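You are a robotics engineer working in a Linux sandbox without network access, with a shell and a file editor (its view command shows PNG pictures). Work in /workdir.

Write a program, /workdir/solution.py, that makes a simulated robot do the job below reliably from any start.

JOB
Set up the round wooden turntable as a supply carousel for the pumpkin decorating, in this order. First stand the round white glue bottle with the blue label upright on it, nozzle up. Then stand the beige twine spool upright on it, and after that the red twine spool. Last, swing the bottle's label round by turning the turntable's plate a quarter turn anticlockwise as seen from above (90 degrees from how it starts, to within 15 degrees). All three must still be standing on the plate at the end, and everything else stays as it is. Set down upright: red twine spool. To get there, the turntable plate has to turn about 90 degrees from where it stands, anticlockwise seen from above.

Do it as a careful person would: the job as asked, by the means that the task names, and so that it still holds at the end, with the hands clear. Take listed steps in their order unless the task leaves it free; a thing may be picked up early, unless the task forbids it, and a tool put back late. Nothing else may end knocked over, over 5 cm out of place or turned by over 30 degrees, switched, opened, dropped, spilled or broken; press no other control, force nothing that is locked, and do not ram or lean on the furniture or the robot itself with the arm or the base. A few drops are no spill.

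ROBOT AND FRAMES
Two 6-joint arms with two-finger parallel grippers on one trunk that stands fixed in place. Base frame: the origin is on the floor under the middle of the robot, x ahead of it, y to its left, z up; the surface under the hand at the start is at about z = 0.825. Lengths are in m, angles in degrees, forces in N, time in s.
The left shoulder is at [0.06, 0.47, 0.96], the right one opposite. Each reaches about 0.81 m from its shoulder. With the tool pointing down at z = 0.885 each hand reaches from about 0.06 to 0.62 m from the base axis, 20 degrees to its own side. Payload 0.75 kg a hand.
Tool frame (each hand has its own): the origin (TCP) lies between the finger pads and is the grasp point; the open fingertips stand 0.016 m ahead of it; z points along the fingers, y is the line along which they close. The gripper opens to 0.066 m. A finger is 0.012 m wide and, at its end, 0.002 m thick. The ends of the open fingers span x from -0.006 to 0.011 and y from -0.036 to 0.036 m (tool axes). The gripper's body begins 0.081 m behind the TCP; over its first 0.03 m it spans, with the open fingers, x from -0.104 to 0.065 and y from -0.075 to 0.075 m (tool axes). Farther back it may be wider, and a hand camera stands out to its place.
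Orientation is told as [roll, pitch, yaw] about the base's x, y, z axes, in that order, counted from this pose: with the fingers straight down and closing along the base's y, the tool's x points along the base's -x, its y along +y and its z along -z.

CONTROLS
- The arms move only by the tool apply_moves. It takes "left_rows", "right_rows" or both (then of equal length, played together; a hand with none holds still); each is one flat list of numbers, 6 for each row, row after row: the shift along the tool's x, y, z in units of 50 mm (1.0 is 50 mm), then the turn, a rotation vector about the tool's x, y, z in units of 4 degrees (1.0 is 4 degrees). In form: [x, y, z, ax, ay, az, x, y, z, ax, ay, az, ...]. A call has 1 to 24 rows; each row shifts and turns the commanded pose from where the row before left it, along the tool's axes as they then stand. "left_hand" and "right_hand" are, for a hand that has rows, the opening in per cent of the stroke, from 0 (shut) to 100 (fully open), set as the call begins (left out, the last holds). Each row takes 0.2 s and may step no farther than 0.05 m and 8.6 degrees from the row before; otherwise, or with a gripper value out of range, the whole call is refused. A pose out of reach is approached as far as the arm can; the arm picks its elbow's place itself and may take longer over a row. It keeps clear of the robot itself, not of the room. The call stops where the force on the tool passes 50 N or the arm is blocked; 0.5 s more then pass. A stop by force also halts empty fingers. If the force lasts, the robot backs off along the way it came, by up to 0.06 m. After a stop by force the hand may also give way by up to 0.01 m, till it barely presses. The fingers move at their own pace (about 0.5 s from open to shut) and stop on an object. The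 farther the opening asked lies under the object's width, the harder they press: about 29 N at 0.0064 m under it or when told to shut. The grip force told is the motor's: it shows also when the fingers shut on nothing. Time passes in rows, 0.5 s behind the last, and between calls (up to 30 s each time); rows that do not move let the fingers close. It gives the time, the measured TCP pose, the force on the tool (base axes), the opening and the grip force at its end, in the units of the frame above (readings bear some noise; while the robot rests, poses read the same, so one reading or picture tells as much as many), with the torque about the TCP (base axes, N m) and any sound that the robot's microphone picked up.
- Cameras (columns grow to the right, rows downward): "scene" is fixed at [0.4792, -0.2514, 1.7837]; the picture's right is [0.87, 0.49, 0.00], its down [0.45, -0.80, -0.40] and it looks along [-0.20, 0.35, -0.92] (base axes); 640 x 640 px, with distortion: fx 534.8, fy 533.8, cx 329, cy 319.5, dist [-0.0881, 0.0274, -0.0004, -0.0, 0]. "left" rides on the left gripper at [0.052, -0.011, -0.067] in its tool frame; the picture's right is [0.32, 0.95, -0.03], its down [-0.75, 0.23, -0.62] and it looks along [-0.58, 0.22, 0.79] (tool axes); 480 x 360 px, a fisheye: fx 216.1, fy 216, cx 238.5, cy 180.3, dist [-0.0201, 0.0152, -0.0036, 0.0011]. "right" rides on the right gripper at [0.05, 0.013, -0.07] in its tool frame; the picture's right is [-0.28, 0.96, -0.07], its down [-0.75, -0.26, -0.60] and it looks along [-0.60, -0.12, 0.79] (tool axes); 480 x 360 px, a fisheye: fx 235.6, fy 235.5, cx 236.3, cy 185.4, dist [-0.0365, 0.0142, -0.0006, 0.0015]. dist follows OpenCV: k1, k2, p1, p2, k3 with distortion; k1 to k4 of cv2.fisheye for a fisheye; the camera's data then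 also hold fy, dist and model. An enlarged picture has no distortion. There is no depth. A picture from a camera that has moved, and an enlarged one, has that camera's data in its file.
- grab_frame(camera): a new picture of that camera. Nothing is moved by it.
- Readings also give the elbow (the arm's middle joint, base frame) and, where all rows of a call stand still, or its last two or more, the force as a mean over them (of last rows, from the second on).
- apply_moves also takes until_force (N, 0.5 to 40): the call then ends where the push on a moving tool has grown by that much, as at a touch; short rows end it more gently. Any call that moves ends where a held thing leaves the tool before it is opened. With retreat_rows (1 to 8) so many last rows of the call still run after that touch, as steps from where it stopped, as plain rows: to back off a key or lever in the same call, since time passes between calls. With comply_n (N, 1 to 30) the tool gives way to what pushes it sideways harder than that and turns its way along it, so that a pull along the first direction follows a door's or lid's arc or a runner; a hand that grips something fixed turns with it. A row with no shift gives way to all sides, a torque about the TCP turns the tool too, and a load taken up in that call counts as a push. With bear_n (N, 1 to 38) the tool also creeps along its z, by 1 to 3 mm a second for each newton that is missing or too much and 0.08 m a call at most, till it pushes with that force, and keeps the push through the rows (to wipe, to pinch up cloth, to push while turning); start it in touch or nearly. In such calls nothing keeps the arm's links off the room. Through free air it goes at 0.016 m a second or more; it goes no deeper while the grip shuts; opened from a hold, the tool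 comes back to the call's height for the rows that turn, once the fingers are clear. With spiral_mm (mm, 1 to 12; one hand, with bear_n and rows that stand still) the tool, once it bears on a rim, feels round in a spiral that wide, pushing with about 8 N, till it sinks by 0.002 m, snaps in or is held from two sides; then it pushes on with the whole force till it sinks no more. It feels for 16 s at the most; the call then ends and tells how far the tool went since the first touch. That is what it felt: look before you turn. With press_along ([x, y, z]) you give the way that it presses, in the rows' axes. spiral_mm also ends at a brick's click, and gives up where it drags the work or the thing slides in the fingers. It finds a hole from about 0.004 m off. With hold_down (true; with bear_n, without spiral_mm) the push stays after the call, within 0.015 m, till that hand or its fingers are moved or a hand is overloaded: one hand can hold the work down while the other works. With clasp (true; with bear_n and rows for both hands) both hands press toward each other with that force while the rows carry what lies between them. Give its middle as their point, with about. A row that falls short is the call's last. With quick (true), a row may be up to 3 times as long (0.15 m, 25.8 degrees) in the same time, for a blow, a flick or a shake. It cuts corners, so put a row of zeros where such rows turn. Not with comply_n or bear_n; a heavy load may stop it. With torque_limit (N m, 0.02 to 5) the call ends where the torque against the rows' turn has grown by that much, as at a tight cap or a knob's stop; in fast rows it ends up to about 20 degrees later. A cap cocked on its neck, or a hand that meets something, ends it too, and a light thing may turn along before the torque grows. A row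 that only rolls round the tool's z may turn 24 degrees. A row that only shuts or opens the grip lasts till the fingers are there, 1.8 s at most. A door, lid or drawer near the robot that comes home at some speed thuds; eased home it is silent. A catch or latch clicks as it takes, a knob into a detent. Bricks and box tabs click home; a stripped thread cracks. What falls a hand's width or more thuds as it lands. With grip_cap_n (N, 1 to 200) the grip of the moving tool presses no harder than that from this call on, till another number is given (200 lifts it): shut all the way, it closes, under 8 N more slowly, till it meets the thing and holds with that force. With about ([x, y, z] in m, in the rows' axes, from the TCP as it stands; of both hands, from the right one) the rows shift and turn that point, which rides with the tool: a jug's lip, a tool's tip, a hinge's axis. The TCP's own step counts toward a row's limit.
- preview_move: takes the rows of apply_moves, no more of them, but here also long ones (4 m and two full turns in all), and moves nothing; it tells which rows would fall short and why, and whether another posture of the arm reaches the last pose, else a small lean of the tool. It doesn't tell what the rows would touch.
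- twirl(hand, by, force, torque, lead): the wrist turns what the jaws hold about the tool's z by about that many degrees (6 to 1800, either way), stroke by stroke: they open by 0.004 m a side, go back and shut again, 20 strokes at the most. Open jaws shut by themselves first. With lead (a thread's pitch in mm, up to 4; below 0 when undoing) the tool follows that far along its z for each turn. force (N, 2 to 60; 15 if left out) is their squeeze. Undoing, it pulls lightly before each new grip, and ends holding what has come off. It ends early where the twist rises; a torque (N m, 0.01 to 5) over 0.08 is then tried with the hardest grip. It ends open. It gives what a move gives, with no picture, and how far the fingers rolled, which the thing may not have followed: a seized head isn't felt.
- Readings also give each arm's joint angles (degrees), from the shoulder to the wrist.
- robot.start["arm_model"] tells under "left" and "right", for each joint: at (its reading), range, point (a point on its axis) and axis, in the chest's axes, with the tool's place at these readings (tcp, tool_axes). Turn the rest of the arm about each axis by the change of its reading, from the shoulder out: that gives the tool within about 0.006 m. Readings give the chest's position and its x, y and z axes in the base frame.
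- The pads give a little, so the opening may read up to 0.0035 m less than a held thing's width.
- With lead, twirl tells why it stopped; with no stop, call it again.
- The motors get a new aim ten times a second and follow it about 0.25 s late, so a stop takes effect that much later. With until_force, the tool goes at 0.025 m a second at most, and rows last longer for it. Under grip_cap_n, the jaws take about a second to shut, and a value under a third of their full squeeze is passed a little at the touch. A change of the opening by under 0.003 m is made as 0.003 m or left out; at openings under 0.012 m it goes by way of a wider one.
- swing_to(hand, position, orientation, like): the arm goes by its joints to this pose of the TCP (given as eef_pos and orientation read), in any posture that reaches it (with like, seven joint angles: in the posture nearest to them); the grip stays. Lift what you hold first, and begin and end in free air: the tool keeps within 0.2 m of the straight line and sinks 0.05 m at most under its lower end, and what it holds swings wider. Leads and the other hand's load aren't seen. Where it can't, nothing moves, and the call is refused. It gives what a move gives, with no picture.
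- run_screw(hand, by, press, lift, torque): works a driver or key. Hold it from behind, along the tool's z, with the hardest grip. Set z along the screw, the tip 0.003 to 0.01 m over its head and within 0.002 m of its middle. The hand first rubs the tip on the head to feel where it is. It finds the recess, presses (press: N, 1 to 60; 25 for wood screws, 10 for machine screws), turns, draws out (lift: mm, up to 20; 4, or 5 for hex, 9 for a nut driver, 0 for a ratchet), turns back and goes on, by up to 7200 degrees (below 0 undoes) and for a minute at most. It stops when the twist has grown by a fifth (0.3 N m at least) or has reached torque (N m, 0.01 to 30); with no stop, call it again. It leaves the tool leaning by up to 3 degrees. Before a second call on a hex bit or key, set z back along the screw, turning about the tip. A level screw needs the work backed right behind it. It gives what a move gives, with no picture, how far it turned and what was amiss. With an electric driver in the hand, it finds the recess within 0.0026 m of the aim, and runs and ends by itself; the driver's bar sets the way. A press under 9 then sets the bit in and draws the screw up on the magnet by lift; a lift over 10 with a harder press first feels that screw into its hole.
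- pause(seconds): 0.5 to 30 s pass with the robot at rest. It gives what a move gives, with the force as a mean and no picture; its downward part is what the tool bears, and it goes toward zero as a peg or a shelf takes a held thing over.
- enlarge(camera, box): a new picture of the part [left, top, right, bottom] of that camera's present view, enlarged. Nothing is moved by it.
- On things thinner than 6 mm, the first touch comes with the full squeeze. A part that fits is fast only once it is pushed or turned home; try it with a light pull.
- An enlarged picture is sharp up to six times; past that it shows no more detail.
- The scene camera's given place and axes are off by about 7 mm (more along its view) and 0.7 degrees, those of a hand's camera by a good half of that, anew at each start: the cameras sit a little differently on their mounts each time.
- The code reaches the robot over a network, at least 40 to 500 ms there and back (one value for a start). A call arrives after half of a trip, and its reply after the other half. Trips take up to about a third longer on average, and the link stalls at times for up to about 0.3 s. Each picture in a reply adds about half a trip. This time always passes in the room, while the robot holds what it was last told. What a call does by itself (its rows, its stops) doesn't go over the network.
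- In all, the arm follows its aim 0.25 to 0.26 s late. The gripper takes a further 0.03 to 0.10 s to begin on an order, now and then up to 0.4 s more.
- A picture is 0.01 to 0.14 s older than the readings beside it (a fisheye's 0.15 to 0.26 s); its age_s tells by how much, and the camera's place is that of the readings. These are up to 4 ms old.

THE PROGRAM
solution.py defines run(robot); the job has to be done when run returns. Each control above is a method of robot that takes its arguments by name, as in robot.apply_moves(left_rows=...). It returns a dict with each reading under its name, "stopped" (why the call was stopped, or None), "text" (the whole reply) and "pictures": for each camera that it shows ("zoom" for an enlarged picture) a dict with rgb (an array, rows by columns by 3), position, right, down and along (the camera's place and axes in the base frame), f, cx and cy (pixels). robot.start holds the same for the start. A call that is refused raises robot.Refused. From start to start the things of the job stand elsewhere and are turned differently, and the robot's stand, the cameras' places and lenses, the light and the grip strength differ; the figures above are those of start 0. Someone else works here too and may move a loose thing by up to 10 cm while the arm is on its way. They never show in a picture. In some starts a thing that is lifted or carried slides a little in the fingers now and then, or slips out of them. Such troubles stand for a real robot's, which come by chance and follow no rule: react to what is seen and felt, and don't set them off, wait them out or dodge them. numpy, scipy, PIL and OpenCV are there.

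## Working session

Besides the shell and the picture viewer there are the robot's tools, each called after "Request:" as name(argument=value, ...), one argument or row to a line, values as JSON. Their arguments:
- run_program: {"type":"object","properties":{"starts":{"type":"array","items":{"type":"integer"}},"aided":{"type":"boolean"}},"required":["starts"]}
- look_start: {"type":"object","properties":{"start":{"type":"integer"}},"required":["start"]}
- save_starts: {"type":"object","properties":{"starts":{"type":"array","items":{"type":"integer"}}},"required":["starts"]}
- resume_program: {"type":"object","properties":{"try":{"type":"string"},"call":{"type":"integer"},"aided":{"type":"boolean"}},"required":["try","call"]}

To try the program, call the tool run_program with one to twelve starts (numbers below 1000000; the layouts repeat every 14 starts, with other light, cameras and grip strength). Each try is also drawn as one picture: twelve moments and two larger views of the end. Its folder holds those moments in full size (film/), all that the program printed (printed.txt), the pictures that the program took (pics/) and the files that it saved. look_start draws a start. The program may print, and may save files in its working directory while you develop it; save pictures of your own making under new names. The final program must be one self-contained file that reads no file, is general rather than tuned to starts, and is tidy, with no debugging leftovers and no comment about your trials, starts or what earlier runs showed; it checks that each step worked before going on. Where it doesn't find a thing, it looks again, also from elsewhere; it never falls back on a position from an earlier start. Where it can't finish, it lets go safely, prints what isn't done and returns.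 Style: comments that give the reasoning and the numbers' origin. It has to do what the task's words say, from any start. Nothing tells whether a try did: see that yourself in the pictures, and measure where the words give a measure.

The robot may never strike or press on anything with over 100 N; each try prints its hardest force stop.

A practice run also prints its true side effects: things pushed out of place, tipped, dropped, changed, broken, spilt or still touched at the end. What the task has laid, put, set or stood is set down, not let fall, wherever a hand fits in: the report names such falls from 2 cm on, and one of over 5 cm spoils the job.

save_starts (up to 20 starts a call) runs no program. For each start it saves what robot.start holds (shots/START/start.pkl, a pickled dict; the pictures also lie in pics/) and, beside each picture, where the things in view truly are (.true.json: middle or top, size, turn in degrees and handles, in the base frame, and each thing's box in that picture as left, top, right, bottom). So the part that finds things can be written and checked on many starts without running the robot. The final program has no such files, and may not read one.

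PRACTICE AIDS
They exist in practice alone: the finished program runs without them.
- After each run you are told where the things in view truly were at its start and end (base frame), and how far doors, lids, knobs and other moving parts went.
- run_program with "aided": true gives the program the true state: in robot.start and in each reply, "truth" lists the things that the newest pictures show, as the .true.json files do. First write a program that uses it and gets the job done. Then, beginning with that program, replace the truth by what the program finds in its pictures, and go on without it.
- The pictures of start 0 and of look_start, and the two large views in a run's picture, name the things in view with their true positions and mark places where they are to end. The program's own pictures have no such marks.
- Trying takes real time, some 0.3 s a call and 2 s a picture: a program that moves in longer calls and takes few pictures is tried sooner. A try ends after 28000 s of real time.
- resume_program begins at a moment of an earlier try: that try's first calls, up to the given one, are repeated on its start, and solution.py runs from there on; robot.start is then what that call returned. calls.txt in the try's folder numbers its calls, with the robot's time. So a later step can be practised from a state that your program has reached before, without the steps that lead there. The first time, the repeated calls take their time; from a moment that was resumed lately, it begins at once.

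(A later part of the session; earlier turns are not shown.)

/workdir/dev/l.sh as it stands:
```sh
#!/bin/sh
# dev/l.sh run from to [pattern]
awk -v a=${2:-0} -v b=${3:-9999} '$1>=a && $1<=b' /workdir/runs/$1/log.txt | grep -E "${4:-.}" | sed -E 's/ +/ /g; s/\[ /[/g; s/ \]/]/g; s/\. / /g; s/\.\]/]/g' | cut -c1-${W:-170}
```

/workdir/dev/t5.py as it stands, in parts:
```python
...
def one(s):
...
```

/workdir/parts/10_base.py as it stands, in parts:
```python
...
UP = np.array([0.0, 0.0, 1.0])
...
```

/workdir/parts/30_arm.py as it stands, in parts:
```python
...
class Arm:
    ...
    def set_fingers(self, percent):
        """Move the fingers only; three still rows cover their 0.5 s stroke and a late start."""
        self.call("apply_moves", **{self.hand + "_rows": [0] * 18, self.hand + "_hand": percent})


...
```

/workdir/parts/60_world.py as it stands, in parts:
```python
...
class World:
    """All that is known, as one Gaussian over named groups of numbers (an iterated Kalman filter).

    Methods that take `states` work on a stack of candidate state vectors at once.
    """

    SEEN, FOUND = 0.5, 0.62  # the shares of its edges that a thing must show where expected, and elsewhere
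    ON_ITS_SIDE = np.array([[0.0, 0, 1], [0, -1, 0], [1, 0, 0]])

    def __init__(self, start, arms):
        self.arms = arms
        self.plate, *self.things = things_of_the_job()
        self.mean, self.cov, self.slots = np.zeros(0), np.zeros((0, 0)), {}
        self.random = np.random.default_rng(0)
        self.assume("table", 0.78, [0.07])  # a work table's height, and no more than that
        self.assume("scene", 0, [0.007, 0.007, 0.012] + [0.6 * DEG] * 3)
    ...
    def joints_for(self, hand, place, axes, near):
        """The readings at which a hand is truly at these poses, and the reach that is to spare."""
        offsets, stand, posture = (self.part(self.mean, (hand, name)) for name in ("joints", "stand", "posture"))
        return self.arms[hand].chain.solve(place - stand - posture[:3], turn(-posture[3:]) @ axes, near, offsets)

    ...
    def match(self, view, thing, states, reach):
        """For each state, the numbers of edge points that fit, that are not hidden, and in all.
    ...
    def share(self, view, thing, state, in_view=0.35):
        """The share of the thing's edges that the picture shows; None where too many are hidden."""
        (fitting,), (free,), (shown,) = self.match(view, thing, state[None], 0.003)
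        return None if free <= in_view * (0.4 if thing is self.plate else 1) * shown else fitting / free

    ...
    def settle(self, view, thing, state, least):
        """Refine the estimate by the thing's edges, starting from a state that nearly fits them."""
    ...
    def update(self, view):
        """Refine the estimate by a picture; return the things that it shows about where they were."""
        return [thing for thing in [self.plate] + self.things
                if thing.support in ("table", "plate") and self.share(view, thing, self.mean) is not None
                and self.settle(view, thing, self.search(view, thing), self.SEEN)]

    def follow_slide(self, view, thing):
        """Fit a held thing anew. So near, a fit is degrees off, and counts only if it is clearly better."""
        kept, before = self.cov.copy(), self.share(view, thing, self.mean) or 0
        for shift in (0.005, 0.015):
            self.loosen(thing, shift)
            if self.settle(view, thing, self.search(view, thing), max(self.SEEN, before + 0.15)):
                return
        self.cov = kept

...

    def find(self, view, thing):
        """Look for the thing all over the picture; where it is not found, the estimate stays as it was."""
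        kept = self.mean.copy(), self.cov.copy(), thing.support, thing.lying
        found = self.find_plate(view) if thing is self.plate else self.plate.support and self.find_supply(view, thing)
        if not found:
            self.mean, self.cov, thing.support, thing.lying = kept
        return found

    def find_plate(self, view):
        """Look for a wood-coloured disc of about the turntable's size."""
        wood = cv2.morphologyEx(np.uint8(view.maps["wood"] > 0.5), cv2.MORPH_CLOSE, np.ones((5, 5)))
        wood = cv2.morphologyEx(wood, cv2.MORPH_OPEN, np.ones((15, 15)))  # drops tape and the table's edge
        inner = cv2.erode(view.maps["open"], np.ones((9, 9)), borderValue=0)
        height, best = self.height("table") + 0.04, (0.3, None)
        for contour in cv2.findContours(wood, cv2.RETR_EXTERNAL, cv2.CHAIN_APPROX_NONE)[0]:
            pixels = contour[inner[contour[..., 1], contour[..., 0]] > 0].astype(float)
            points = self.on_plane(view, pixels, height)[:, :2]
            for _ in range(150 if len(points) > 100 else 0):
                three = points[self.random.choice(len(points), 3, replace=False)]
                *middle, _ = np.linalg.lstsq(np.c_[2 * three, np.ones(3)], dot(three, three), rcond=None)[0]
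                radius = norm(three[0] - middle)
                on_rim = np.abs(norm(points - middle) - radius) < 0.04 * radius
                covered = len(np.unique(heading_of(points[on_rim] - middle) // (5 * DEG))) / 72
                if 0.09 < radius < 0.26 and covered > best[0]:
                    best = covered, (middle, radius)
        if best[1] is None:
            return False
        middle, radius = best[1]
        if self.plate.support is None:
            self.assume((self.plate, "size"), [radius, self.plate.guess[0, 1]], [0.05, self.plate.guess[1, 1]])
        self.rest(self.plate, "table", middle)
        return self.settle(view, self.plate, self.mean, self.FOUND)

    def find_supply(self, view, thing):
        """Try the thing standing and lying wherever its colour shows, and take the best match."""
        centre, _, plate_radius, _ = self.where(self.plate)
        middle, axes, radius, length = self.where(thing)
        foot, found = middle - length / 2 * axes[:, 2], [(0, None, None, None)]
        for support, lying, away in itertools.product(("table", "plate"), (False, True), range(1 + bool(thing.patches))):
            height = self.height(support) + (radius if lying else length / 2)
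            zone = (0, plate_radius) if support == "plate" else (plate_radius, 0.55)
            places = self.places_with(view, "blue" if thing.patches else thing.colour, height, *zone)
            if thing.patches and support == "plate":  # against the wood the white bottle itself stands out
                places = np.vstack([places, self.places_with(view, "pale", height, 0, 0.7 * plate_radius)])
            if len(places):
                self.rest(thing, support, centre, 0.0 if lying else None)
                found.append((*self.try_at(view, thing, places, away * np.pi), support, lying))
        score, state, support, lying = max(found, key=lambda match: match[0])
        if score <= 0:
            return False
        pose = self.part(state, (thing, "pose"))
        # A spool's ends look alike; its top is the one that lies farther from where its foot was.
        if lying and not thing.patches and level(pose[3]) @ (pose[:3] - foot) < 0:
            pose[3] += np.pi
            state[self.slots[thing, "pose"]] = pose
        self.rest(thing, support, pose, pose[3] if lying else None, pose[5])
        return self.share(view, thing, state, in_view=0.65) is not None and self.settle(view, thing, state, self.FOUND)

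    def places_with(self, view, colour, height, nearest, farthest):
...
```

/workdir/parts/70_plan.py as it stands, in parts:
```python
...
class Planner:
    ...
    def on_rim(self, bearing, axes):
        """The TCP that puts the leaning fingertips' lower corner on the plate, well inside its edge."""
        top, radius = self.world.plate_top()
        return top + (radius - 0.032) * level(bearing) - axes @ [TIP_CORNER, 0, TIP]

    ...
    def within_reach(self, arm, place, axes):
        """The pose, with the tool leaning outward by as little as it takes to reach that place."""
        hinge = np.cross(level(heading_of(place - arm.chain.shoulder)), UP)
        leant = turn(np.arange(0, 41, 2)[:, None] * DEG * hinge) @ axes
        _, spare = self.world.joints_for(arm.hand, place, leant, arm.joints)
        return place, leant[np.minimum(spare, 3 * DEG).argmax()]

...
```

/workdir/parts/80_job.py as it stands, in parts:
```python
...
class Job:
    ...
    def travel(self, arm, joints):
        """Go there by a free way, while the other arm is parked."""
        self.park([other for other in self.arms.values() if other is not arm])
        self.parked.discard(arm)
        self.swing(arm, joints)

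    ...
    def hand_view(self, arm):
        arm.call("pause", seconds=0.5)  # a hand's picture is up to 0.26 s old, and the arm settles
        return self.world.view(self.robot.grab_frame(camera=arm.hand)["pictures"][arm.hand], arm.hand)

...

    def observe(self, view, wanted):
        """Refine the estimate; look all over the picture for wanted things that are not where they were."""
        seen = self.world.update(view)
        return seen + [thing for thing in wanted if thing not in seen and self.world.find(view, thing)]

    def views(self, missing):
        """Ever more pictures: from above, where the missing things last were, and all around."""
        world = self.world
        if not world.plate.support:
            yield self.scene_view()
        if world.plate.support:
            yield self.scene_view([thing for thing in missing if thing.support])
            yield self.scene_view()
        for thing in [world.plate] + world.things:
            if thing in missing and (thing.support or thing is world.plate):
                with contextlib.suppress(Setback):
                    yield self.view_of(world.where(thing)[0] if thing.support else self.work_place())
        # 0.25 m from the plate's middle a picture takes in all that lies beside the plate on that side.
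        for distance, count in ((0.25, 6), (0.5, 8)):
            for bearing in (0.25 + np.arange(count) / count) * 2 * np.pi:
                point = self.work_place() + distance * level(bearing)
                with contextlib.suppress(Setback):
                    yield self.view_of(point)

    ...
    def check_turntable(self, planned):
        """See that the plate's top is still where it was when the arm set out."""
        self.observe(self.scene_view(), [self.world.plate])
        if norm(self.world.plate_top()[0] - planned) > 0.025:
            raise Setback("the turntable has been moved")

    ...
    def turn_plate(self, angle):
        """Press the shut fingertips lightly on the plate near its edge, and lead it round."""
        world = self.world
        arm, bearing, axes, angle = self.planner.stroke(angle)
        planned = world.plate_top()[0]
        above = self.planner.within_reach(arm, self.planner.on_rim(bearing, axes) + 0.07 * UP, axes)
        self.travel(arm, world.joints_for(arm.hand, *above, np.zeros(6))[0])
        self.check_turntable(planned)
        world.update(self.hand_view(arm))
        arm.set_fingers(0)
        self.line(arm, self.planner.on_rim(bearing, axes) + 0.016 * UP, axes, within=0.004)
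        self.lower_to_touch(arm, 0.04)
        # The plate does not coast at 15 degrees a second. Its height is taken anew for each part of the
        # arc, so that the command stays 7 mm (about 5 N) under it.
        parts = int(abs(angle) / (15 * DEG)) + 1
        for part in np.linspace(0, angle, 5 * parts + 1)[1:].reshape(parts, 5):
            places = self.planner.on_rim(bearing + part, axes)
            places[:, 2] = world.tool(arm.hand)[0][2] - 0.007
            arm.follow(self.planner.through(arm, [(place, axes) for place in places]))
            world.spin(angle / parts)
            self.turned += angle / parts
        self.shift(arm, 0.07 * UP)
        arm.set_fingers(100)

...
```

```bash
cd /workdir && cat dev/build.sh; ls dev; cat dev/harness.py 2>/dev/null | head -150; dev/l.sh 019_start34 0 35 | cut -c1-220
```

```text
#!/bin/sh
cd /workdir; cat parts/*.py > solution.py; [ "$1" = final ] || cat dev/harness.py >> solution.py
[ -n "$1" ] && [ "$1" != final ] && echo "FAULTS = $1" >> solution.py
python3 -m py_compile solution.py
build.sh
cmp.py
crop.py
exp1.py
exp2.py
exp3.py
exp4.py
exp5.py
f.sh
harness.py
l.sh
labels.pkl
lib.py
maps.py
moves.py
parts_v1
parts_v2
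parts_v3
replay.py
show.py
sum.py
t1.py
t10.py
t11.py
t12.py
t13.py
t14.py
t15.py
t16.py
t17.py
t18.py
t19.py
t2.py
t20.py
t21.py
t3.py
t4.py
t5.py
t6.py
t7.py
t8.py
t9.py
tru.py


# ---- development harness (not part of the final program)
import pickle, time, traceback, functools
_run = run
FAULTS = {}
def run(robot):
    np.set_printoptions(precision=1, suppress=True, linewidth=200)
    out = open('log.txt', 'w'); tape = []; snaps = {}; S = {'clock': 0, 'depth': 0}; T = {}
    N = {'turntable':'turntable','glue bottle':'craft glue bottle','beige spool':'jute twine spool','red spool':'red twine spool'}
    def P(*a): print(f"{len(tape):3d} {S['clock']:5.1f}", ' ' * S['depth'], *a, file=out, flush=True)
    for c in ('left', 'right', 'scene'):
        if c not in robot.start['pictures']: robot.start['pictures'][c] = robot.grab_frame(camera=c)['pictures'][c]
    class Rec:
        start = robot.start; Refused = robot.Refused
        def __getattr__(s, n):
            def f(**k):
                try: r = getattr(robot, n)(**k)
                except robot.Refused as e: tape.append((n, k, str(e))); P('REFUSED', n, e); raise
                tape.append((n, k, r)); S['clock'] = r.get('clock', S['clock'])
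                for t in r.get('truth', []): T[t['name']] = t
                if 'left_ft_force' in r: S['r'] = r
                if r.get('stopped'): P('STOPPED', n, r['stopped'])
                for key in r:
                    if 'sound' in key or 'hear' in key: P('SOUND', r[key])
                return r
            return f
    def est(w, t):
        if not t.support: return t.name[:3] + ':lost'
        m, a, r, l = w.where(t); q = T.get(N[t.name])
        if t is w.plate: m = m + UP * l / 2
        s = f"{t.name[:3]}:{t.support[0]}{'L' if t.lying else ''}"
        s += f"e{(m - q.get('centre', q.get('top'))) * 1000}" if q else f"{m * 1000}"
        if t.support in HANDS: s += f" tilt{np.arccos(a[2, 2]) / DEG:.1f}/{q and q.get('tilt')} in{w.part(w.mean, (t, 'pose'))[[0, 1, 2, 3, 4]] * [1e3, 1e3, 1e3, 57.3, 57.3]}"
        return s
    def hook(cls, name, after=None, before=None):
        f = getattr(cls, name); f = getattr(f, '__wrapped__', f)
        @functools.wraps(f)
        def g(self, *a, **k):
            if before and (b := before(self, *a, **k)) is not None: P(name, b)
            t0 = time.process_time(); S['depth'] += 1
            try: r = f(self, *a, **k)
            except Setback as e:
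                if not getattr(e, 'told', 0): P('SETBACK', name, e); e.told = 1
                raise
            finally: S['depth'] -= 1
            if after: P(name, after(self, r, *a, **k), f'({time.process_time() - t0:.1f}s)' if time.process_time() - t0 > 1.5 else '')
            return r
        setattr(cls, name, g)
    def shares(w, v):
        snaps[len(tape)] = dict(n=len(tape), cam=v.camera, mean=w.mean.copy(), cov=w.cov.copy(), sup=[(t.support, t.lying) for t in [w.plate] + w.things], arms={h: (a.joints.copy(), a.width) for h, a in w.arms.items()})
        return ' '.join('-' if (x := t.support and w.share(v, t, w.mean)) is None else f'{x:.2f}' for t in [w.plate] + w.things)
    F = lambda arm: np.array(S['r'][arm.hand + '_ft_force'])
    hook(World, 'update', lambda w, r, v: f"{v.camera} [{shares(w, v)}] " + ' '.join(est(w, t) for t in r))
    hook(World, 'follow_slide', lambda w, r, v, t: f"{S['sh']:.2f}->{w.share(v, t, w.mean) or 0:.2f} {'SLID' if (S['m'] != w.mean).any() else ''} {est(w, t)} w{w.arms[t.support].width}", before=lambda w, v, t: S.update(sh=w.share(v, t, w.mean) or 0, m=w.mean.copy()))
    hook(World, 'find', lambda w, r, v, t: f"{v.camera} {bool(r)} [{shares(w, v)}] {est(w, t)}")
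    hook(Job, 'overview', lambda j, r: f"missing {[t.name for t in r]} turned {j.turned / DEG:.1f} true {T.get('turntable plate', {}).get('now')}")
    for n in ('pick_up', 'put_down'): hook(Job, n, before=lambda j, t: t.name)
    hook(Job, 'turn_plate', before=lambda j, a: a / DEG); hook(Job, 'back_off', before=lambda j: '')
    hook(Job, 'swing', lambda j, r, arm, q: f"{arm.hand} q{q / DEG} d{(arm.joints - q) / DEG}")
    hook(Job, 'line', lambda j, r, arm, p, a, **k: f"{arm.hand} {p * 1000} d{(j.world.tool(arm.hand)[0] - p) * 1000} F{F(arm)} q{arm.joints / DEG}")
    hook(Job, 'lower_to_touch', lambda j, r, arm, d: f"{j.world.tool(arm.hand)[0] * 1000} F{F(arm)} foot " + (f"{(j.world.where(t)[0][2] - j.world.where(t)[3] / 2 - j.world.height('plate')) * 1000:.1f} true {T.get(N[t.name], {}).get('foot_top_z')} {T.get('turntable', {}).get('top')}" if (t := j.world.held_by(arm.hand)) else ''))
    hook(Arm, 'set_fingers', lambda a, r, p: f"{a.hand} {p} width {a.width}")
    learnt = []; _learn = Arm.learn
    def learn(a, wanted):
        if a.anchored: learnt.append(dict(n=len(tape), hand=a.hand, wanted=wanted, q=a.joints, aim=a.aim, way=a.way, width=a.width))
        _learn(a, wanted)
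    Arm.learn = learn
    _cheapest = Planner.cheapest
    def ch(options, complaint): S['cost'] = min([o[0] for o in options], default=np.inf); return _cheapest(options, complaint)
    Planner.cheapest = staticmethod(ch)
    hook(Planner, 'grip', lambda p, r, t: f"cost {S['cost']:.2f} {r[0].hand} off{(r[1] - p.world.where(t)[0]) * 1000} z{r[2][:, 2] * 57.3}")
    hook(Planner, 'spot', lambda p, r, arm, t: f"cost {S['cost']:.2f} off{r[0] * 1000} axis{r[1]}")
    hook(Planner, 'stroke', lambda p, r, a: f"cost {S['cost']:.2f} {r[0].hand} bearing {r[1] / DEG:.0f} z{r[2][:, 2] * 57.3} by {r[3] / DEG:.0f}")
    import os
    rng = np.random.default_rng(int.from_bytes(os.urandom(4), 'big')); done = set()
    _pick = Job.pick_up
    def pick(j, t):
        _pick(j, t)
        kind = FAULTS.get(t.name)
        if kind and t.name not in done:
            done.add(t.name); arm = j.arms[t.support]
            p, a = j.world.tool(arm.hand)
            if kind == 'drop':
                j.line(arm, p - 0.025 * UP, a, within=0.02); P('FAULT', kind, t.name); arm.set_fingers(100); j.shift(arm, 0.04 * UP); arm.set_fingers(0)
            else:
                j.line(arm, p - 0.08 * UP, a, within=0.02); arm.set_fingers(100); m, _, r, l = j.world.where(t); j.shift(arm, 0.09 * UP); arm.set_fingers(0)
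                for _ in range(50):
                    d = level(rng.uniform(0, 6.3) if kind == 'tip' else heading_of(m - arm.chain.shoulder) + rng.uniform(-1.2, 1.2))
                    if norm((m + 0.11 * d - j.world.plate_top()[0])[:2]) > j.world.plate_top()[1] + 0.02: break
                P('FAULT', kind, t.name, heading_of(d) / DEG)
                for s_, z in ((-0.04, 0.03), (-0.04, -0.012), (0.02, -0.012), (0.02, 0.06), (0, 0.06)):
                    j.line(arm, *j.planner.within_reach(arm, m + s_ * d + (l / 2 + z) * UP - TIP * a[:, 2], a), within=0.02)
    Job.pick_up = pick
    def shifting(name):
        f = getattr(Planner, name)
        def g(p, *a):
            if name in FAULTS and name not in done:
                done.add(name); w = p.world; t = ([w.plate] + w.things)[FAULTS[name]]; d = level(rng.uniform(-0.5, 2.0) if t is not w.plate else rng.uniform(-3, 0))[:2] * rng.uniform(0.04, 0.09)
                P('FAULT shift', t.name, d * 1000)
                for o in [t] + [o for o in w.things if t is w.plate and o.support == 'plate']: w.mean[w.slots[o, 'pose'][:2]] += d
            return f(p, *a)
        setattr(Planner, name, g)
    for name in ('grip', 'spot', 'stroke'): shifting(name)
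    try: _run(Rec())
    except Exception: P(traceback.format_exc()); raise
    finally:
        pickle.dump(learnt, open('learnt.pkl', 'wb'))
        if 'on_view' not in globals(): pickle.dump((robot.start, tape), open('tape.pkl', 'wb')); pickle.dump(list(snaps.values()), open('snaps.pkl', 'wb'))
 1 2.6 swing left q[-25 -22 104.5 -0 97.5 -0] d[-0.3 -0.8 0.2 0.5 -0.2 0] 
 3 8.5 swing right q[-25 -22 104.5 0 97.5 -0] d[-1.1 -0.1 -0.1 1.2 0.2 -1] 
 5 9.3 update scene [- - - -] 
 5 9.3 find scene True [1.00 - - -] tur:te[-4.2 21.9 49.1] 
 5 9.3 find scene True [1.00 0.91 - -] glu:tLe[-4.2 13.2 15.4] (2.3s)
 5 9.3 find scene True [1.00 0.91 0.94 -] bei:te[-3.1 19.7 5.7] 
 5 9.3 find scene True [1.00 0.91 0.94 1.00] red:te[-4.2 14.7 -0.3] 
 5 9.3 overview missing [] turned 0.0 true 0.0 (3.4s)
 5 9.3 pick_up glue bottle
 6 16.3 swing left q[32.7 15.6 85.7 -0 78.6 -0] d[-0.1 -0.3 0.1 0 -0.2 0.2] 
 8 17.4 update left [1.00 0.92 0.96 1.00] tur:te[-4.5 7.8 1.4] glu:tLe[-3.4 6.1 0.9] bei:te[-3.6 8.9 1.3] red:te[-3.9 6.2 1.4] 
 8 17.4 FAULT shift glue bottle [49 9]
 8 17.4 grip cost 1.82 left off[23.9 2.3 2] z[0.1 -0.9 -57.3] 
 9 21.7 swing left q[21.4 38.9 71.7 -1.8 68 24.7] d[0.2 -0.4 0.7 -0.1 -0.5 -0.1] 
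 11 22.8 update left [1.00 0.27 - 1.00] tur:te[-4.2 8 -0.8] red:te[-3 6.8 -0.8] 
 11 22.8 find left False [1.00 0.27 - 1.00] glu:tLe[46.1 15.9 -1.3] (1.9s)
 11 22.8 SETBACK pick_up the glue bottle is not where it was
 11 22.8 back_off 
 12 27.2 line left [542 292.2 931.5] d[0.7 -0 -0] F[0.1 -1 -7.7] q[21.5 34.2 64.2 -1.8 79.9 24.6] 
 13 28.4 set_fingers left 100 width 0.066 
 14 32.0 swing left q[-23.3 -22 104.3 -2.1 96.4 -0.2] d[0.1 0.1 0.1 -0.2 -0.1 0.2] 
 15 32.0 update scene [1.00 0.50 0.92 1.00] tur:te[-4.1 7.4 -1.5] glu:tLe[43.2 8.1 -2.1] bei:te[-3.2 8.1 -1.7] red:te[-3.5 6.8 -1.7] 
 15 32.0 overview missing [] turned 0.1 true 0.0 
 15 32.0 pick_up glue bottle
 16 36.5 swing left q[32.9 22.1 76.1 -2.2 80.5 -0.6] d[0 -0.3 0.6 -0.1 -0.6 0.2] 
 18 37.6 update left [1.00 0.54 0.97 1.00] tur:te[-4.4 7.1 -1.1] glu:tLe[42.9 7.7 -1.8] bei:te[-3.2 7.9 -1.1] red:te[-3.6 6.4 -1.2] 
 18 37.6 grip cost 2.10 left off[24.1 0.9 2] z[0.1 -1.6 -57.3] 
 19 41.8 swing left q[22.1 38.8 71.9 -1.1 67.4 21.6] d[-0.2 0.4 -0.7 -0.1 0 -0.2] 
 21 42.9 update left [1.00 0.50 - 1.00] tur:te[-4.5 7.4 -1.5] red:te[-3.7 6.7 -1.6] 
 21 42.9 find left False [1.00 0.50 - 1.00] glu:tLe[42.8 8 -2.2] (1.9s)
 21 42.9 SETBACK pick_up the glue bottle is not where it was
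 21 42.9 back_off 
 22 47.3 line left [544.5 286.4 930.1] d[-0.3 -0.3 -0.8] F[0.6 -0.6 -8.8] q[21.8 34.4 64.1 -1.2 78.9 21.4] 
 23 48.5 set_fingers left 100 width 0.066 
 24 52.1 swing left q[-23.3 -22 104.2 -2.3 96.5 -0.4] d[-0.2 0.6 -0.6 0.1 0.2 -0.2] 
 25 52.1 update scene [1.00 0.52 0.95 1.00] tur:te[-4.6 7.6 -1.7] glu:tLe[42.8 5.9 -2.3] bei:te[-3.7 7.8 -1.8] red:te[-4 6.9 -1.8] 
 25 52.1 overview missing [] turned 0.0 true 0.0 
 25 52.1 pick_up glue bottle
 26 56.6 swing left q[33 22.1 76 -2.3 80.5 -0.7] d[0.2 -0.2 0.4 -0.1 -0.4 -0.1] 
 28 57.7 update left [1.00 0.53 0.96 1.00] tur:te[-4.8 7.4 -1.3] glu:tLe[42.7 5.5 -2] bei:te[-3.6 7.7 -1.4] red:te[-4.1 6.6 -1.4] 
 28 57.7 grip cost 2.24 left off[24.1 -0.1 2] z[-0 -2.4 -57.2] 
 29 61.6 swing left q[22 38.9 71.9 -0.4 67.1 18.8] d[0.1 -0 -0.4 -0 0.3 -0.6] 
 31 62.7 update left [1.00 0.54 - 1.00] tur:te[-4.5 7.3 -1.8] glu:tLe[42.5 7.5 -2.4] red:te[-4 6.5 -2] 
 32 64.8 line left [540.6 284.4 804.6] d[-0.5 0.1 0.6] F[2.3 -1.9 4.4] q[21.7 42.3 74.6 0 60.7 19.1] 
 34 65.8 update left [1.00 0.44 - 1.00] tur:te[-4.4 7.3 -2.5] red:te[-3.8 6.5 -2.6] 
 34 65.8 find left False [1.00 0.44 - 1.00] glu:tLe[42.6 7.5 -3] (1.9s)
 34 65.8 SETBACK pick_up the glue bottle is not where it was
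 34 65.8 back_off 
 35 70.3 line left [539.8 287.5 884.4] d[-0.3 -0.2 -0] F[-0.1 -0.8 -8.6] q[21.4 35.8 70.3 0.1 71.6 19.1] 
```

```bash
cd /workdir && grep -n "turn_plate" runs/019_start35/log.txt | head; awk '/turn_plate/{f=1} f' runs/019_start35/log.txt | tr -s ' ' | cut -c1-200 | head -30; ls runs/019_start35
```

```text
174:161 277.9  turn_plate 89.94878
180:164 285.6   SETBACK turn_plate the turntable has been moved
220:204 368.0  turn_plate 12.093506
161 277.9 turn_plate 89.94878
161 277.9 FAULT shift turntable [ 20.1 -64.4]
161 277.9 stroke cost 0.20 right bearing 160 z[ 10.9 16.3 -53.8] by 90 
163 285.6 swing right q[61.9 39.7 68.9 0.1 53. 6.9] d[ 0.2 -1.7 -0.2 -0.2 -0.6 -0.6] 
164 285.6 update scene [0.03 0.16 0.00 0.00] 
164 285.6 find scene True [1.00 0.16 0.00 0.00] tur:te[7.8 2. 0. ] 
164 285.6 SETBACK turn_plate the turntable has been moved
164 285.6 back_off 
165 288.6 line right [325.2 42.1 965.5] d[ 1.7 -1.8 -2. ] F[ 2.3 4.1 -7.6] q[62.1 29.4 69.3 0.2 60.4 6.2] 
166 289.9 set_fingers right 100 width 0.066 
167 295.1 swing right q[-26.6 -21.9 104.8 2.9 98.7 -1.7] d[ 0.7 -0. -0.1 -0.4 -0.3 0.4] 
168 295.1 update scene [1.00 0.16 -0.01 0.01] tur:te[9.2 3.5 0.2] 
168 295.1 find scene True [1.00 0.79 -0.01 0.01] glu:pe[7.4 2.4 0.5] (3.1s)
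168 295.1 find scene True [1.00 0.79 0.66 0.01] bei:pLe[8.5 3.3 1.7] 
168 295.1 find scene True [1.00 0.79 0.66 1.00] red:pe[8.1 2.1 0.3] 
168 295.1 overview missing [] turned 73.8 true 73.3 (5.6s)
168 295.1 pick_up beige spool
169 305.4 swing left q[50.4 21.3 71.1 0.7 78.8 -0.3] d[ 0.2 -0.2 0.2 0. -0.1 0.1] 
171 306.5 update left [1.00 0.84 0.85 1.00] tur:te[9.1 3.5 0.6] glu:pe[7.5 2.4 0.9] bei:pLe[8.3 3.2 1.8] red:pe[8.4 2.1 0.9] 
171 306.5 grip cost 7.05 right off[15.4 3.3 2.8] z[-11.1 16.4 -53.8] (4.5s)
172 316.7 swing left q[-24.5 -21.8 104.8 0.4 98.7 -0.1] d[ 0.2 -0.5 0.5 0. -0.1 0.2] 
173 321.2 swing right q[42. 50.9 41.4 23. 86.3 35.4] d[-0. 0.8 0.1 -0.2 -0.2 -0.2] 
175 322.3 update right [1.00 0.85 0.77 1.00] tur:te[8.9 3.1 0.4] glu:pe[7. 2. 0.7] bei:pLe[7.9 1.4 1.3] red:pe[8.1 1.9 0.7] 
178 326.5 line right [437.5 -8.8 861.5] d[ 1.3 -0.5 -0.6] F[26. 23.7 -2.6] q[43.1 55.1 41.7 22.9 82. 34.6] 
180 327.6 update right [1.00 0.80 0.75 1.00] tur:te[9. 2.8 0.4] glu:pe[6.8 1.9 0.3] bei:pLe[8. 1.1 1. ] red:pe[8.1 1.9 0.9] 
181 330.0 line right [436.3 7.4 808.7] d[ 1.4 -1.3 1.3] F[ -9.3 -13.9 9.9] q[44.4 61.9 38.1 22.8 78.4 34.9] 
183 331.2 update right [1.00 - 0.80 -] tur:te[8.6 2.5 0.6] bei:pLe[7.7 3.8 0.9] 
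184 333.2 set_fingers right 0 width 0.0432 
185 335.0 line right [438.5 9.4 891.5] d[-1. 0.6 -1.9] F[ -0.2 1.9 -10.2] q[44.3 56.8 33.3 22.8 85.8 37.1] 
185 335.0 put_down beige spool
calls.txt
film
film.png
learnt.pkl
log.txt
pics
printed.txt
snaps.pkl
solution.py
tape.pkl
```

```bash
cd /workdir && cp -r parts dev/parts_v4 && python3 - <<'E'
import re
p='parts/60_world.py'; s=open(p).read()
old=s[s.index('    def find(self, view, thing):'):s.index('    def find_plate(self, view):')]
new='''    def find(self, view, thing):
        """Look all over the picture for a thing that does not show well where it is thought to be.

        A bottle that was moved along its axis still half fits its old place. The estimate stays as
        it was unless another place fits clearly better.
        """
        least = max(self.FOUND, (thing.support and self.share(view, thing, self.mean) or 0) + self.BETTER)
        if least > 0.9 or not (thing is self.plate or self.plate.support):
            return False
        kept = self.mean.copy(), self.cov.copy(), thing.support, thing.lying
        state = self.find_plate(view) if thing is self.plate else self.find_supply(view, thing)
        found = state is not None and self.settle(view, thing, state, least)
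        if not found:
            self.mean, self.cov, thing.support, thing.lying = kept
        return found

'''
s=s.replace(old,new)
s=s.replace('''        """Look for a wood-coloured disc of about the turntable's size."""''','''        """The state for the best wood-coloured disc of about the turntable's size, if there is one."""''')
s=s.replace('''        if best[1] is None:
            return False
''','''        if best[1] is None:
            return None
''')
s=s.replace('''        return self.settle(view, self.plate, self.mean, self.FOUND)
''','''        return self.mean
''')
s=s.replace('''wherever its colour shows, and take the best match."""''','''wherever its colour shows; return the state that matches best."""''')
s=s.replace('''        if score <= 0:
            return False
''','''        if score <= 0:
            return None
''')
s=s.replace('''        return self.share(view, thing, state, in_view=0.65) is not None and self.settle(view, thing, state, self.FOUND)
''','''        return None if self.share(view, thing, state, in_view=0.65) is None else state
''')
s=s.replace('''    ON_ITS_SIDE =''','''    BETTER = 0.15            # a gain in that share that is no chance
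    ON_ITS_SIDE =''',1)
s=s.replace('max(self.SEEN, before + 0.15)','max(self.SEEN, before + self.BETTER)')
open(p,'w').write(s)
p='parts/80_job.py'; s=open(p).read()
old=s[s.index('    def observe('):s.index('    def views(')]
new='''    def observe(self, view, wanted):
        """Refine the estimate and look for the wanted things; return all that the picture shows."""
        return self.world.update(view) + [thing for thing in wanted if self.world.find(view, thing)]

'''
s=s.replace(old,new)
old=s[s.index('        above = self.planner.within_reach(arm, self.planner.on_rim'):s.index('        world.update(self.hand_view(arm))\n        arm.set_fingers(0)')]
new='''        for height in (0.2, 0.07):  # the first is clear of the bottle, wherever the turntable may be by then
            above = self.planner.within_reach(arm, self.planner.on_rim(bearing, axes) + height * UP, axes)
            self.travel(arm, world.joints_for(arm.hand, *above, np.zeros(6))[0])
            self.check_turntable(planned)
'''
s=s.replace(old,new)
open(p,'w').write(s)
E
dev/build.sh "{'grip':1,'stroke':0}"; cat dev/t5.py; (python3 dev/t5.py > v/t5.txt 2>&1 &) ; nproc
```

```text
from lib import *
from multiprocessing import Pool
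cv2.setNumThreads(1)
def one(s):
    st,T,w=load(s); o=[]; ims=[]; t0=time.time()
    for cam in ('scene','left','right'):
        v=w.view(st['pictures'][cam],cam if cam in HANDS else None)
        seen=w.update(v)
        if w.plate.support is None and not w.find(v,w.plate): o.append('noplate'); ims.append(draw(w,v,str(s))); continue
        f=''
        for t in w.things:
            if t.support is None and w.find(v,t):
                bad=np.linalg.norm((w.where(t)[0]-T[NAMES[t.name]]['centre'])[:2])>.09 or t.lying!=bool(t.patches) or t.support!='table'
                f+=f"{t.name[0]}{w.share(v,t,w.mean):.2f}{'!!' if bad else ''} "
        o.append(f+'['+''.join(t.name[0] for t in seen)+']'); ims.append(draw(w,v,str(s)))
    montage(ims,3,f'v/s{s}.png',(480,420))
    return f"{s} {' '.join(o)} {errs(w,T) if len(sys.argv)>1 else 'ro%.0f'%(wrap(w.part(w.mean,(w.things[0],'pose'))[5])/DEG)}"
if __name__=='__main__':
    np.set_printoptions(precision=0)
    for r in Pool(2).imap(one,list(map(int,sys.argv[1:])) or sorted(map(int,os.listdir('shots')))): print(' '.join(r.replace('. ',' ').replace('.]',']').split()))
2
```

Request:
run_program(
  starts=[34,35,37,38],
  aided=true,
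)

```text
start 34: the program ran to its end; ended at 235 s after 143 calls; force stops 0; side effects: none; picture: runs/020_start34/film.png
truly, at the start (base frame, m): craft glue bottle middle [0.474, 0.274, 0.75], turned -85.0 degrees; turntable top [0.418, 0.076, 0.764], turned 91.0 degrees; jute twine spool middle [0.359, -0.115, 0.771], turned 132.0 degrees; red twine spool middle [0.627, 0.255, 0.771], turned 14.0 degrees; turntable plate middle [0.418, 0.076, 0.756], turned to 0.0 degrees (shut 0.0, open 360.0); glue tip cap middle [0.541, 0.28, 0.75], turned -85.0 degrees; green senecio sprig middle [0.559, 0.351, 0.737], turned -79.0 degrees; watch chain sprig middle [0.594, 0.429, 0.746], turned -85.0 degrees; green senecio sprig middle [0.59, 0.413, 0.74], turned -85.0 degrees; green senecio sprig middle [0.619, 0.405, 0.738], turned -85.0 degrees; watch chain sprig middle [0.566, 0.503, 0.734], turned -85.0 degrees; watch chain sprig middle [0.616, 0.485, 0.737], turned -85.0 degrees; green senecio sprig middle [0.634, 0.446, 0.743], turned -85.0 degrees; green senecio sprig middle [0.649, 0.414, 0.739], turned -85.0 degrees; pink sedum tip middle [0.617, 0.501, 0.742], turned -85.0 degrees; green senecio sprig middle [0.671, 0.317, 0.737], turned -81.0 degrees
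truly, at the end (base frame, m): craft glue bottle middle [0.421, 0.154, 0.835], turned -38.0 degrees; turntable top [0.418, 0.076, 0.764], turned 177.0 degrees; jute twine spool middle [0.48, 0.037, 0.807], turned -137.0 degrees; red twine spool middle [0.35, 0.042, 0.807], turned 69.0 degrees; turntable plate middle [0.418, 0.076, 0.756], turned to 86.1 degrees (shut 0.0, open 360.0)
truly, parts that move: turntable plate turns from 0 (shut) to 360 (open) degrees: 0 at the start, -1.4 to 86.5 on the way, 86.1 at the end
Setback: the glue bottle is not where it was.
Setback: the turntable has been moved.
Done: all three stand on the plate, which is turned by 86 degrees.

start 35: the program ran to its end; ended at 248 s after 146 calls; force stops 0; side effects: none; picture: runs/020_start35/film.png
truly, at the start (base frame, m): craft glue bottle middle [0.488, 0.261, 0.767], turned -88.0 degrees; turntable top [0.422, 0.073, 0.783], turned -88.0 degrees; jute twine spool middle [0.425, -0.119, 0.79], turned 149.0 degrees; red twine spool middle [0.647, 0.247, 0.79], turned 115.0 degrees; turntable plate middle [0.422, 0.073, 0.774], turned to 0.0 degrees (shut 0.0, open 360.0); glue tip cap middle [0.556, 0.263, 0.767], turned -88.0 degrees; green senecio sprig middle [0.537, 0.432, 0.754], turned -109.0 degrees; houseleek rosette middle [0.608, -0.035, 0.762], turned -79.0 degrees; green senecio sprig middle [0.614, 0.396, 0.756], turned -88.0 degrees; watch chain sprig middle [0.62, 0.411, 0.763], turned -88.0 degrees; green senecio sprig middle [0.643, 0.385, 0.754], turned -88.0 degrees; green senecio sprig middle [0.659, 0.318, 0.754], turned -64.0 degrees; watch chain sprig middle [0.595, 0.489, 0.751], turned -88.0 degrees; watch chain sprig middle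 [0.646, 0.467, 0.754], turned -88.0 degrees; green senecio sprig middle [0.661, 0.426, 0.76], turned -88.0 degrees; green senecio sprig middle [0.674, 0.393, 0.756], turned -88.0 degrees
truly, at the end (base frame, m): craft glue bottle middle [0.426, 0.161, 0.856], turned -37.0 degrees; turntable top [0.422, 0.073, 0.783], turned 2.0 degrees; jute twine spool middle [0.493, 0.032, 0.828], turned -126.0 degrees; red twine spool middle [0.356, 0.036, 0.828], turned 177.0 degrees; turntable plate middle [0.422, 0.073, 0.774], turned to 89.4 degrees (shut 0.0, open 360.0)
truly, parts that move: turntable plate turns from 0 (shut) to 360 (open) degrees: 0 at the start, -3.5 to 90.2 on the way, 89.4 at the end
Setback: the glue bottle is not where it was.
Setback: the turntable has been moved.
Done: all three stand on the plate, which is turned by 90 degrees.

start 37: the program ran to its end; ended at 366 s after 196 calls; force stops 0; side effects: none; picture: runs/020_start37/film.png
truly, at the start (base frame, m): craft glue bottle middle [0.488, 0.255, 0.768], turned -94.0 degrees; turntable top [0.353, 0.099, 0.785], turned -90.0 degrees; jute twine spool middle [0.324, -0.126, 0.791], turned -34.0 degrees; red twine spool middle [0.702, 0.202, 0.791], turned -2.0 degrees; turntable plate middle [0.353, 0.099, 0.776], turned to -0.0 degrees (shut 0.0, open 360.0); glue tip cap middle [0.555, 0.251, 0.768], turned -94.0 degrees; green senecio sprig middle [0.574, 0.347, 0.755], turned -107.0 degrees; watch chain sprig middle [0.631, 0.389, 0.764], turned -93.0 degrees; green senecio sprig middle [0.625, 0.374, 0.758], turned -94.0 degrees; watch chain sprig middle [0.583, 0.487, 0.752], turned -46.0 degrees; green senecio sprig middle [0.652, 0.361,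 0.756], turned -94.0 degrees; houseleek rosette middle [0.5, -0.102, 0.764], turned -92.0 degrees; watch chain sprig middle [0.663, 0.442, 0.755], turned -93.0 degrees; green senecio sprig middle [0.674, 0.4, 0.761], turned -94.0 degrees; pink sedum tip middle [0.665, 0.458, 0.76], turned -94.0 degrees; green senecio sprig middle [0.683, 0.366, 0.757], turned -94.0 degrees
truly, at the end (base frame, m): craft glue bottle middle [0.346, 0.183, 0.856], turned -38.0 degrees; turntable top [0.353, 0.099, 0.785], turned 1.0 degrees; jute twine spool middle [0.428, 0.072, 0.829], turned 79.0 degrees; red twine spool middle [0.288, 0.049, 0.829], turned -24.0 degrees; turntable plate middle [0.353, 0.099, 0.776], turned to 91.0 degrees (shut 0.0, open 360.0); glue tip cap middle [0.346, 0.183, 0.924], turned -38.0 degrees
truly, parts that move: turntable plate turns from 0 (shut) to 360 (open) degrees: -0 at the start, -8.9 to 92.3 on the way, 91 at the end
Setback: the glue bottle has been moved.
Setback: the glue bottle has swung in the fingers.
Setback: the glue bottle has swung in the fingers.
Setback: the turntable has been moved.
Done: all three stand on the plate, which is turned by 91 degrees.

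start 38: the program ran to its end; ended at 236 s after 146 calls; force stops 0; side effects: none; picture: runs/020_start38/film.png
truly, at the start (base frame, m): craft glue bottle middle [0.51, 0.221, 0.832], turned -86.0 degrees; turntable top [0.401, 0.004, 0.852], turned -90.0 degrees; jute twine spool middle [0.497, -0.211, 0.858], turned -137.0 degrees; red twine spool middle [0.674, 0.216, 0.858], turned -75.0 degrees; turntable plate middle [0.401, 0.004, 0.842], turned to 0.0 degrees (shut 0.0, open 360.0); glue tip cap middle [0.583, 0.226, 0.832], turned -86.0 degrees; houseleek rosette middle [0.651, -0.138, 0.828], turned -96.0 degrees
truly, at the end (base frame, m): craft glue bottle middle [0.405, 0.109, 0.93], turned -42.0 degrees; turntable top [0.401, 0.004, 0.852], turned 0.0 degrees; jute twine spool middle [0.476, -0.041, 0.901], turned -21.0 degrees; red twine spool middle [0.325, -0.036, 0.901], turned -14.0 degrees; turntable plate middle [0.401, 0.004, 0.842], turned to 89.2 degrees (shut 0.0, open 360.0); watch chain sprig middle [0.592, 0.496, 0.816], turned -58.0 degrees
truly, parts that move: turntable plate turns from 0 (shut) to 360 (open) degrees: 0 at the start, -2.4 to 89.2 on the way, 89.2 at the end
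Setback: the glue bottle has been moved.
Setback: the turntable has been moved.
Done: all three stand on the plate, which is turned by 89 degrees.
```

```bash
cd /workdir && dev/l.sh 020_start37 18 100 | cut -c1-190 | grep -v " update " | head -80; echo; grep -c . v/t5.txt; grep -e '!!' -e noplate v/t5.txt
```

```text
 18 43.1 find left False [1.00 0.91 0.91 1.00] glu:tLe[12.2 -0.1 4.3] 
 18 43.1 grip cost 0.38 left off[4.8 -0.3 1.9] z[-14.8 1.6 -55.3] 
 19 47.3 swing left q[24.7 44.9 59 2 94.1 19.7] d[0.1 -0.1 -0 -0.2 0.1 -0.5] 
 21 48.6 find left False [0.99 0.91 - 0.93] glu:tLe[12.6 -0.3 4.2] 
 22 51.2 line left [505.5 253.7 829.2] d[1.1 0.3 -0.5] F[3.2 -2.4 5.2] q[24.7 48.2 61.5 2 88.3 18.9] 
 24 52.5 find left False [1.00 0.87 - 0.85] glu:tLe[12.7 0.2 2.4] 
 25 55.3 line left [505.5 254.9 772.3] d[0.5 1.2 0.4] F[1.3 -0.1 5.2] q[24.6 53 63.1 2 81.9 18.6] 
 27 56.6 find left False [0.98 0.89 - -] glu:tLe[13.8 -1.2 2.2] 
 28 59.2 set_fingers left 0 width 0.0398 
 29 61.8 line left [505.7 255 850.8] d[1.3 0 -1.7] F[-0.6 0 -9.7] q[24.5 46.7 59.8 2.1 91.7 18.9] 
 29 61.8 put_down glue bottle
 31 63.1 follow_slide 0.50->0.66 SLID glu:le[21.7 -2.5 -1.9] tilt81.4/53 in[-1.3 0.6 8.7 -1.1 -113.6] w0.0413 
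 31 63.1 spot cost 0.01 off[80.3 0 0] axis[0 0 1] 
 33 71.7 swing left q[43.3 21.3 119.8 -8.4 -22.6 4.9] d[0.1 -0.1 0 -0.1 0.5 0.1] 
 34 71.7 find scene False [1.00 0.46 0.97 1.00] tur:te[14.1 -2.4 -0.3] 
 36 74.1 follow_slide 0.60->0.60 glu:le[14.9 -8.1 10.3] tilt1.8/27 in[-1.5 0.7 9 -1 -113.7] w0.0413 
 37 76.6 line left [440.3 102.7 873.9] d[-1 -0.1 -2.7] F[3.8 -1.6 5.5] q[44.2 26.4 120.7 -5.7 -29.1 1.9] 
 39 78.7 lower_to_touch [440.7 100.3 868.7] F[-9.8 7.8 8.3] foot 10.8 true [0.783, 0.93] [0.353, 0.099, 0.785] 
 41 80.0 follow_slide 0.57->0.72 SLID glu:le[23.1 -12.1 0.8] tilt21.7/29 in[3.8 1.7 22 0.1 -134.8] w0.0413 
 41 80.0 SETBACK put_down the glue bottle has swung in the fingers
 41 80.0 back_off 
 42 83.0 set_fingers left 0 width 0.0413 
 43 84.4 line left [443.2 100.1 897.2] d[-0.2 0.4 -1.8] F[-1.7 -0.1 -12.3] q[44.2 22.7 120.1 -6.6 -25 2.7] 
 45 92.5 swing left q[-23.9 -21.5 104.3 -2.2 101.1 -0.1] d[0.6 0 -0 -0.3 -0.1 0.2] 
 46 92.5 find scene False [1.00 - 1.00 1.00] tur:te[13.1 -0.2 1.6] 
 46 92.5 find scene False [1.00 - 1.00 1.00] bei:te[12.9 -1 2.2] 
 46 92.5 find scene False [1.00 - 1.00 1.00] red:te[14.2 1.1 1.6] 
 46 92.5 overview missing [] turned -1.2 true -1.3 
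 46 92.5 put_down glue bottle
 48 94.9 follow_slide 0.87->0.87 glu:le[12.9 0.9 -12.4] tilt45.1/35 in[4.1 1.7 21.3 0.1 -135] w0.0413 
 48 94.9 spot cost 0.66 off[77.4 -20.7 0] axis[0 0 1] 
 49 101.6 swing left q[46.2 17.5 105.5 2.4 16 -6.2] d[-0.1 0.2 0.3 0.1 0.3 -0.2] 
 50 101.6 find scene False [1.00 - 0.97 1.00] tur:te[12.9 -0.9 1.5] 
 52 104.0 follow_slide 0.71->0.71 glu:le[20.8 -6.1 -1.7] tilt0.4/12 in[4.2 1.6 21.2 0.1 -135] w0.0413 
 53 107.0 line left [433.6 84.8 892.2] d[-0.4 -0.8 0.4] F[2.5 -1.3 4.6] q[46.5 21.2 107.6 3.1 10.2 -7.3] 
 59 113.0 lower_to_touch [433.9 81.4 876.7] F[3.4 -0.8 8.6] foot 0.7 true [0.784, 0.934] [0.353, 0.099, 0.785] 
 61 114.3 follow_slide 0.71->0.89 SLID glu:le[14.6 -0.9 2.4] tilt12.5/14 in[7.8 0.7 12.9 0.3 -146.3] w0.0413 
 61 114.3 SETBACK put_down the glue bottle has swung in the fingers
 61 114.3 back_off 
 62 117.2 set_fingers left 0 width 0.0413 
 63 118.6 line left [432.6 81 904.7] d[-1.5 0.1 -1] F[-0.2 1.4 -12.4] q[46.8 19.9 107.4 1.6 10.8 -6] 
 64 124.1 swing left q[-23.7 -21.7 104.7 -2.7 100.5 0.5] d[0.1 0.1 -0.2 0 -0.1 -0] 
 65 124.1 find scene False [1.00 - 1.00 1.00] tur:te[12.7 -1.6 1.8] 
 65 124.1 find scene False [1.00 - 1.00 1.00] bei:te[12.3 -2.3 2.4] 
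 65 124.1 find scene False [1.00 - 1.00 1.00] red:te[13.5 -0.1 1.8] 
 65 124.1 overview missing [] turned -4.9 true -5.0 
 65 124.1 put_down glue bottle
 67 126.5 follow_slide 0.60->0.93 SLID glu:le[10.2 -0.6 -0.3] tilt29.6/29 in[12 0.7 22.4 0.4 -150] w0.0413 
 67 126.5 spot cost 0.00 off[80.1 0 0] axis[0 0 1] 
 68 132.4 swing left q[44.2 20.8 91.9 0.1 41.2 -5.7] d[-0.2 -0.1 0.2 0.2 -0 -0.4] 
 69 132.4 find scene False [1.00 - 0.97 1.00] tur:te[12.4 -2 1.8] 
 71 134.7 follow_slide 0.79->0.79 glu:le[12.3 -1.3 5.1] tilt0.2/3 in[12 0.7 22.4 0.3 -150] w0.0413 
 72 137.6 line left [444.2 97 900] d[0.1 0.2 -0.5] F[2.7 -1.3 3.9] q[44.3 23.4 95.3 0 34.9 -6.2] 
 76 141.7 lower_to_touch [444.9 94.6 889.5] F[-1.6 1.3 8.1] foot 5.4 true [0.784, 0.931] [0.353, 0.099, 0.785] 
 78 143.0 follow_slide 0.79->0.79 glu:le[12.3 -1.1 6.7] tilt1.3/4 in[12 0.7 22.4 0.4 -150] w0.0413 
 79 146.1 set_fingers left 100 width 0.0659 
 80 148.1 line left [419.8 120.9 956.1] d[1.9 2.3 2.3] F[10.6 -11.8 -2] q[43.6 12.6 99.7 1 40.6 -7.7] 
 81 152.7 swing left q[-23.7 -21.7 104.8 -2.6 100.6 0.3] d[0 -0 -0.1 0.1 0.1 -0.2] 
 82 152.7 find scene False [1.00 0.89 1.00 1.00] tur:te[11 -1.3 1.8] 
 82 152.7 find scene False [1.00 0.89 1.00 1.00] glu:pe[11.5 0.2 2.7] 
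 82 152.7 find scene False [1.00 0.89 1.00 1.00] bei:te[11 -1.8 2.7] 
 82 152.7 find scene False [1.00 0.89 1.00 1.00] red:te[12 0.2 2] 
 82 152.7 overview missing [] turned -8.5 true -8.7 
 82 152.7 pick_up beige spool
 83 159.2 swing right q[55.9 24.3 65.2 0 90.5 0] d[-0.1 -0.5 0.3 0 -0.3 -0.1] 
 85 160.5 find right False [1.00 0.83 0.99 0.89] bei:te[8.4 -2.9 1.8] 
 85 160.5 grip cost 0.10 right off[-0.3 -0.4 4.6] z[9.2 11.7 -55.3] 
 86 165.7 swing right q[51.1 8.1 114.6 3.8 41.8 3.5] d[0.1 0.3 -0.3 -0.2 0.3 0.2] 
 88 167.0 find right False [0.99 0.94 0.86 0.99] bei:te[7.3 -1.5 2.2] 
 89 169.6 line right [322.2 -139.1 850.9] d[-0.8 -0.4 0.1] F[1.2 0.4 6.4] q[51.4 14.6 115.2 3.6 34.6 3.7] 
 91 170.9 find right False [0.99 0.97 0.95 0.99] bei:te[6.6 -1.6 1.8] 
 92 173.8 line right [330.3 -128 797.5] d[-0.2 1.5 1.7] F[-6 -8.5 5.3] q[51.6 23.6 113.5 3.5 27.1 3.7] 
 94 175.2 find right False [0.73 0.98 0.86 0.96] bei:te[5.8 -2.2 1.5] 
 95 178.1 set_fingers right 0 width 0.0413 
 96 180.1 line right [329.9 -125.9 878.9] d[-0.8 0.3 -1.6] F[1 0.3 -11.2] q[51.8 14.1 109.9 3.3 40 3.9] 
 96 180.1 put_down beige spool
 98 181.4 follow_slide 0.84->0.84 bei:re[5.9 -1.6 1.4] tilt0.5/0 in[3.4 -0 5.7 0 -165.1] w0.0413 
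 98 181.4 spot cost 0.03 off[-40.1 -69.4 0] axis[0 0 1] 
 99 185.3 swing right q[61.6 35.3 72.2 4.8 56.8 -0.6] d[-0.2 -0.1 0.7 -0.1 -0.4 0.1] 
100 185.3 find scene False [1.00 0.85 - 1.00] tur:te[8.7 -2.2 0.5] 

60
2 noplate g0.76 r0.99 [] [t] ro-6
```

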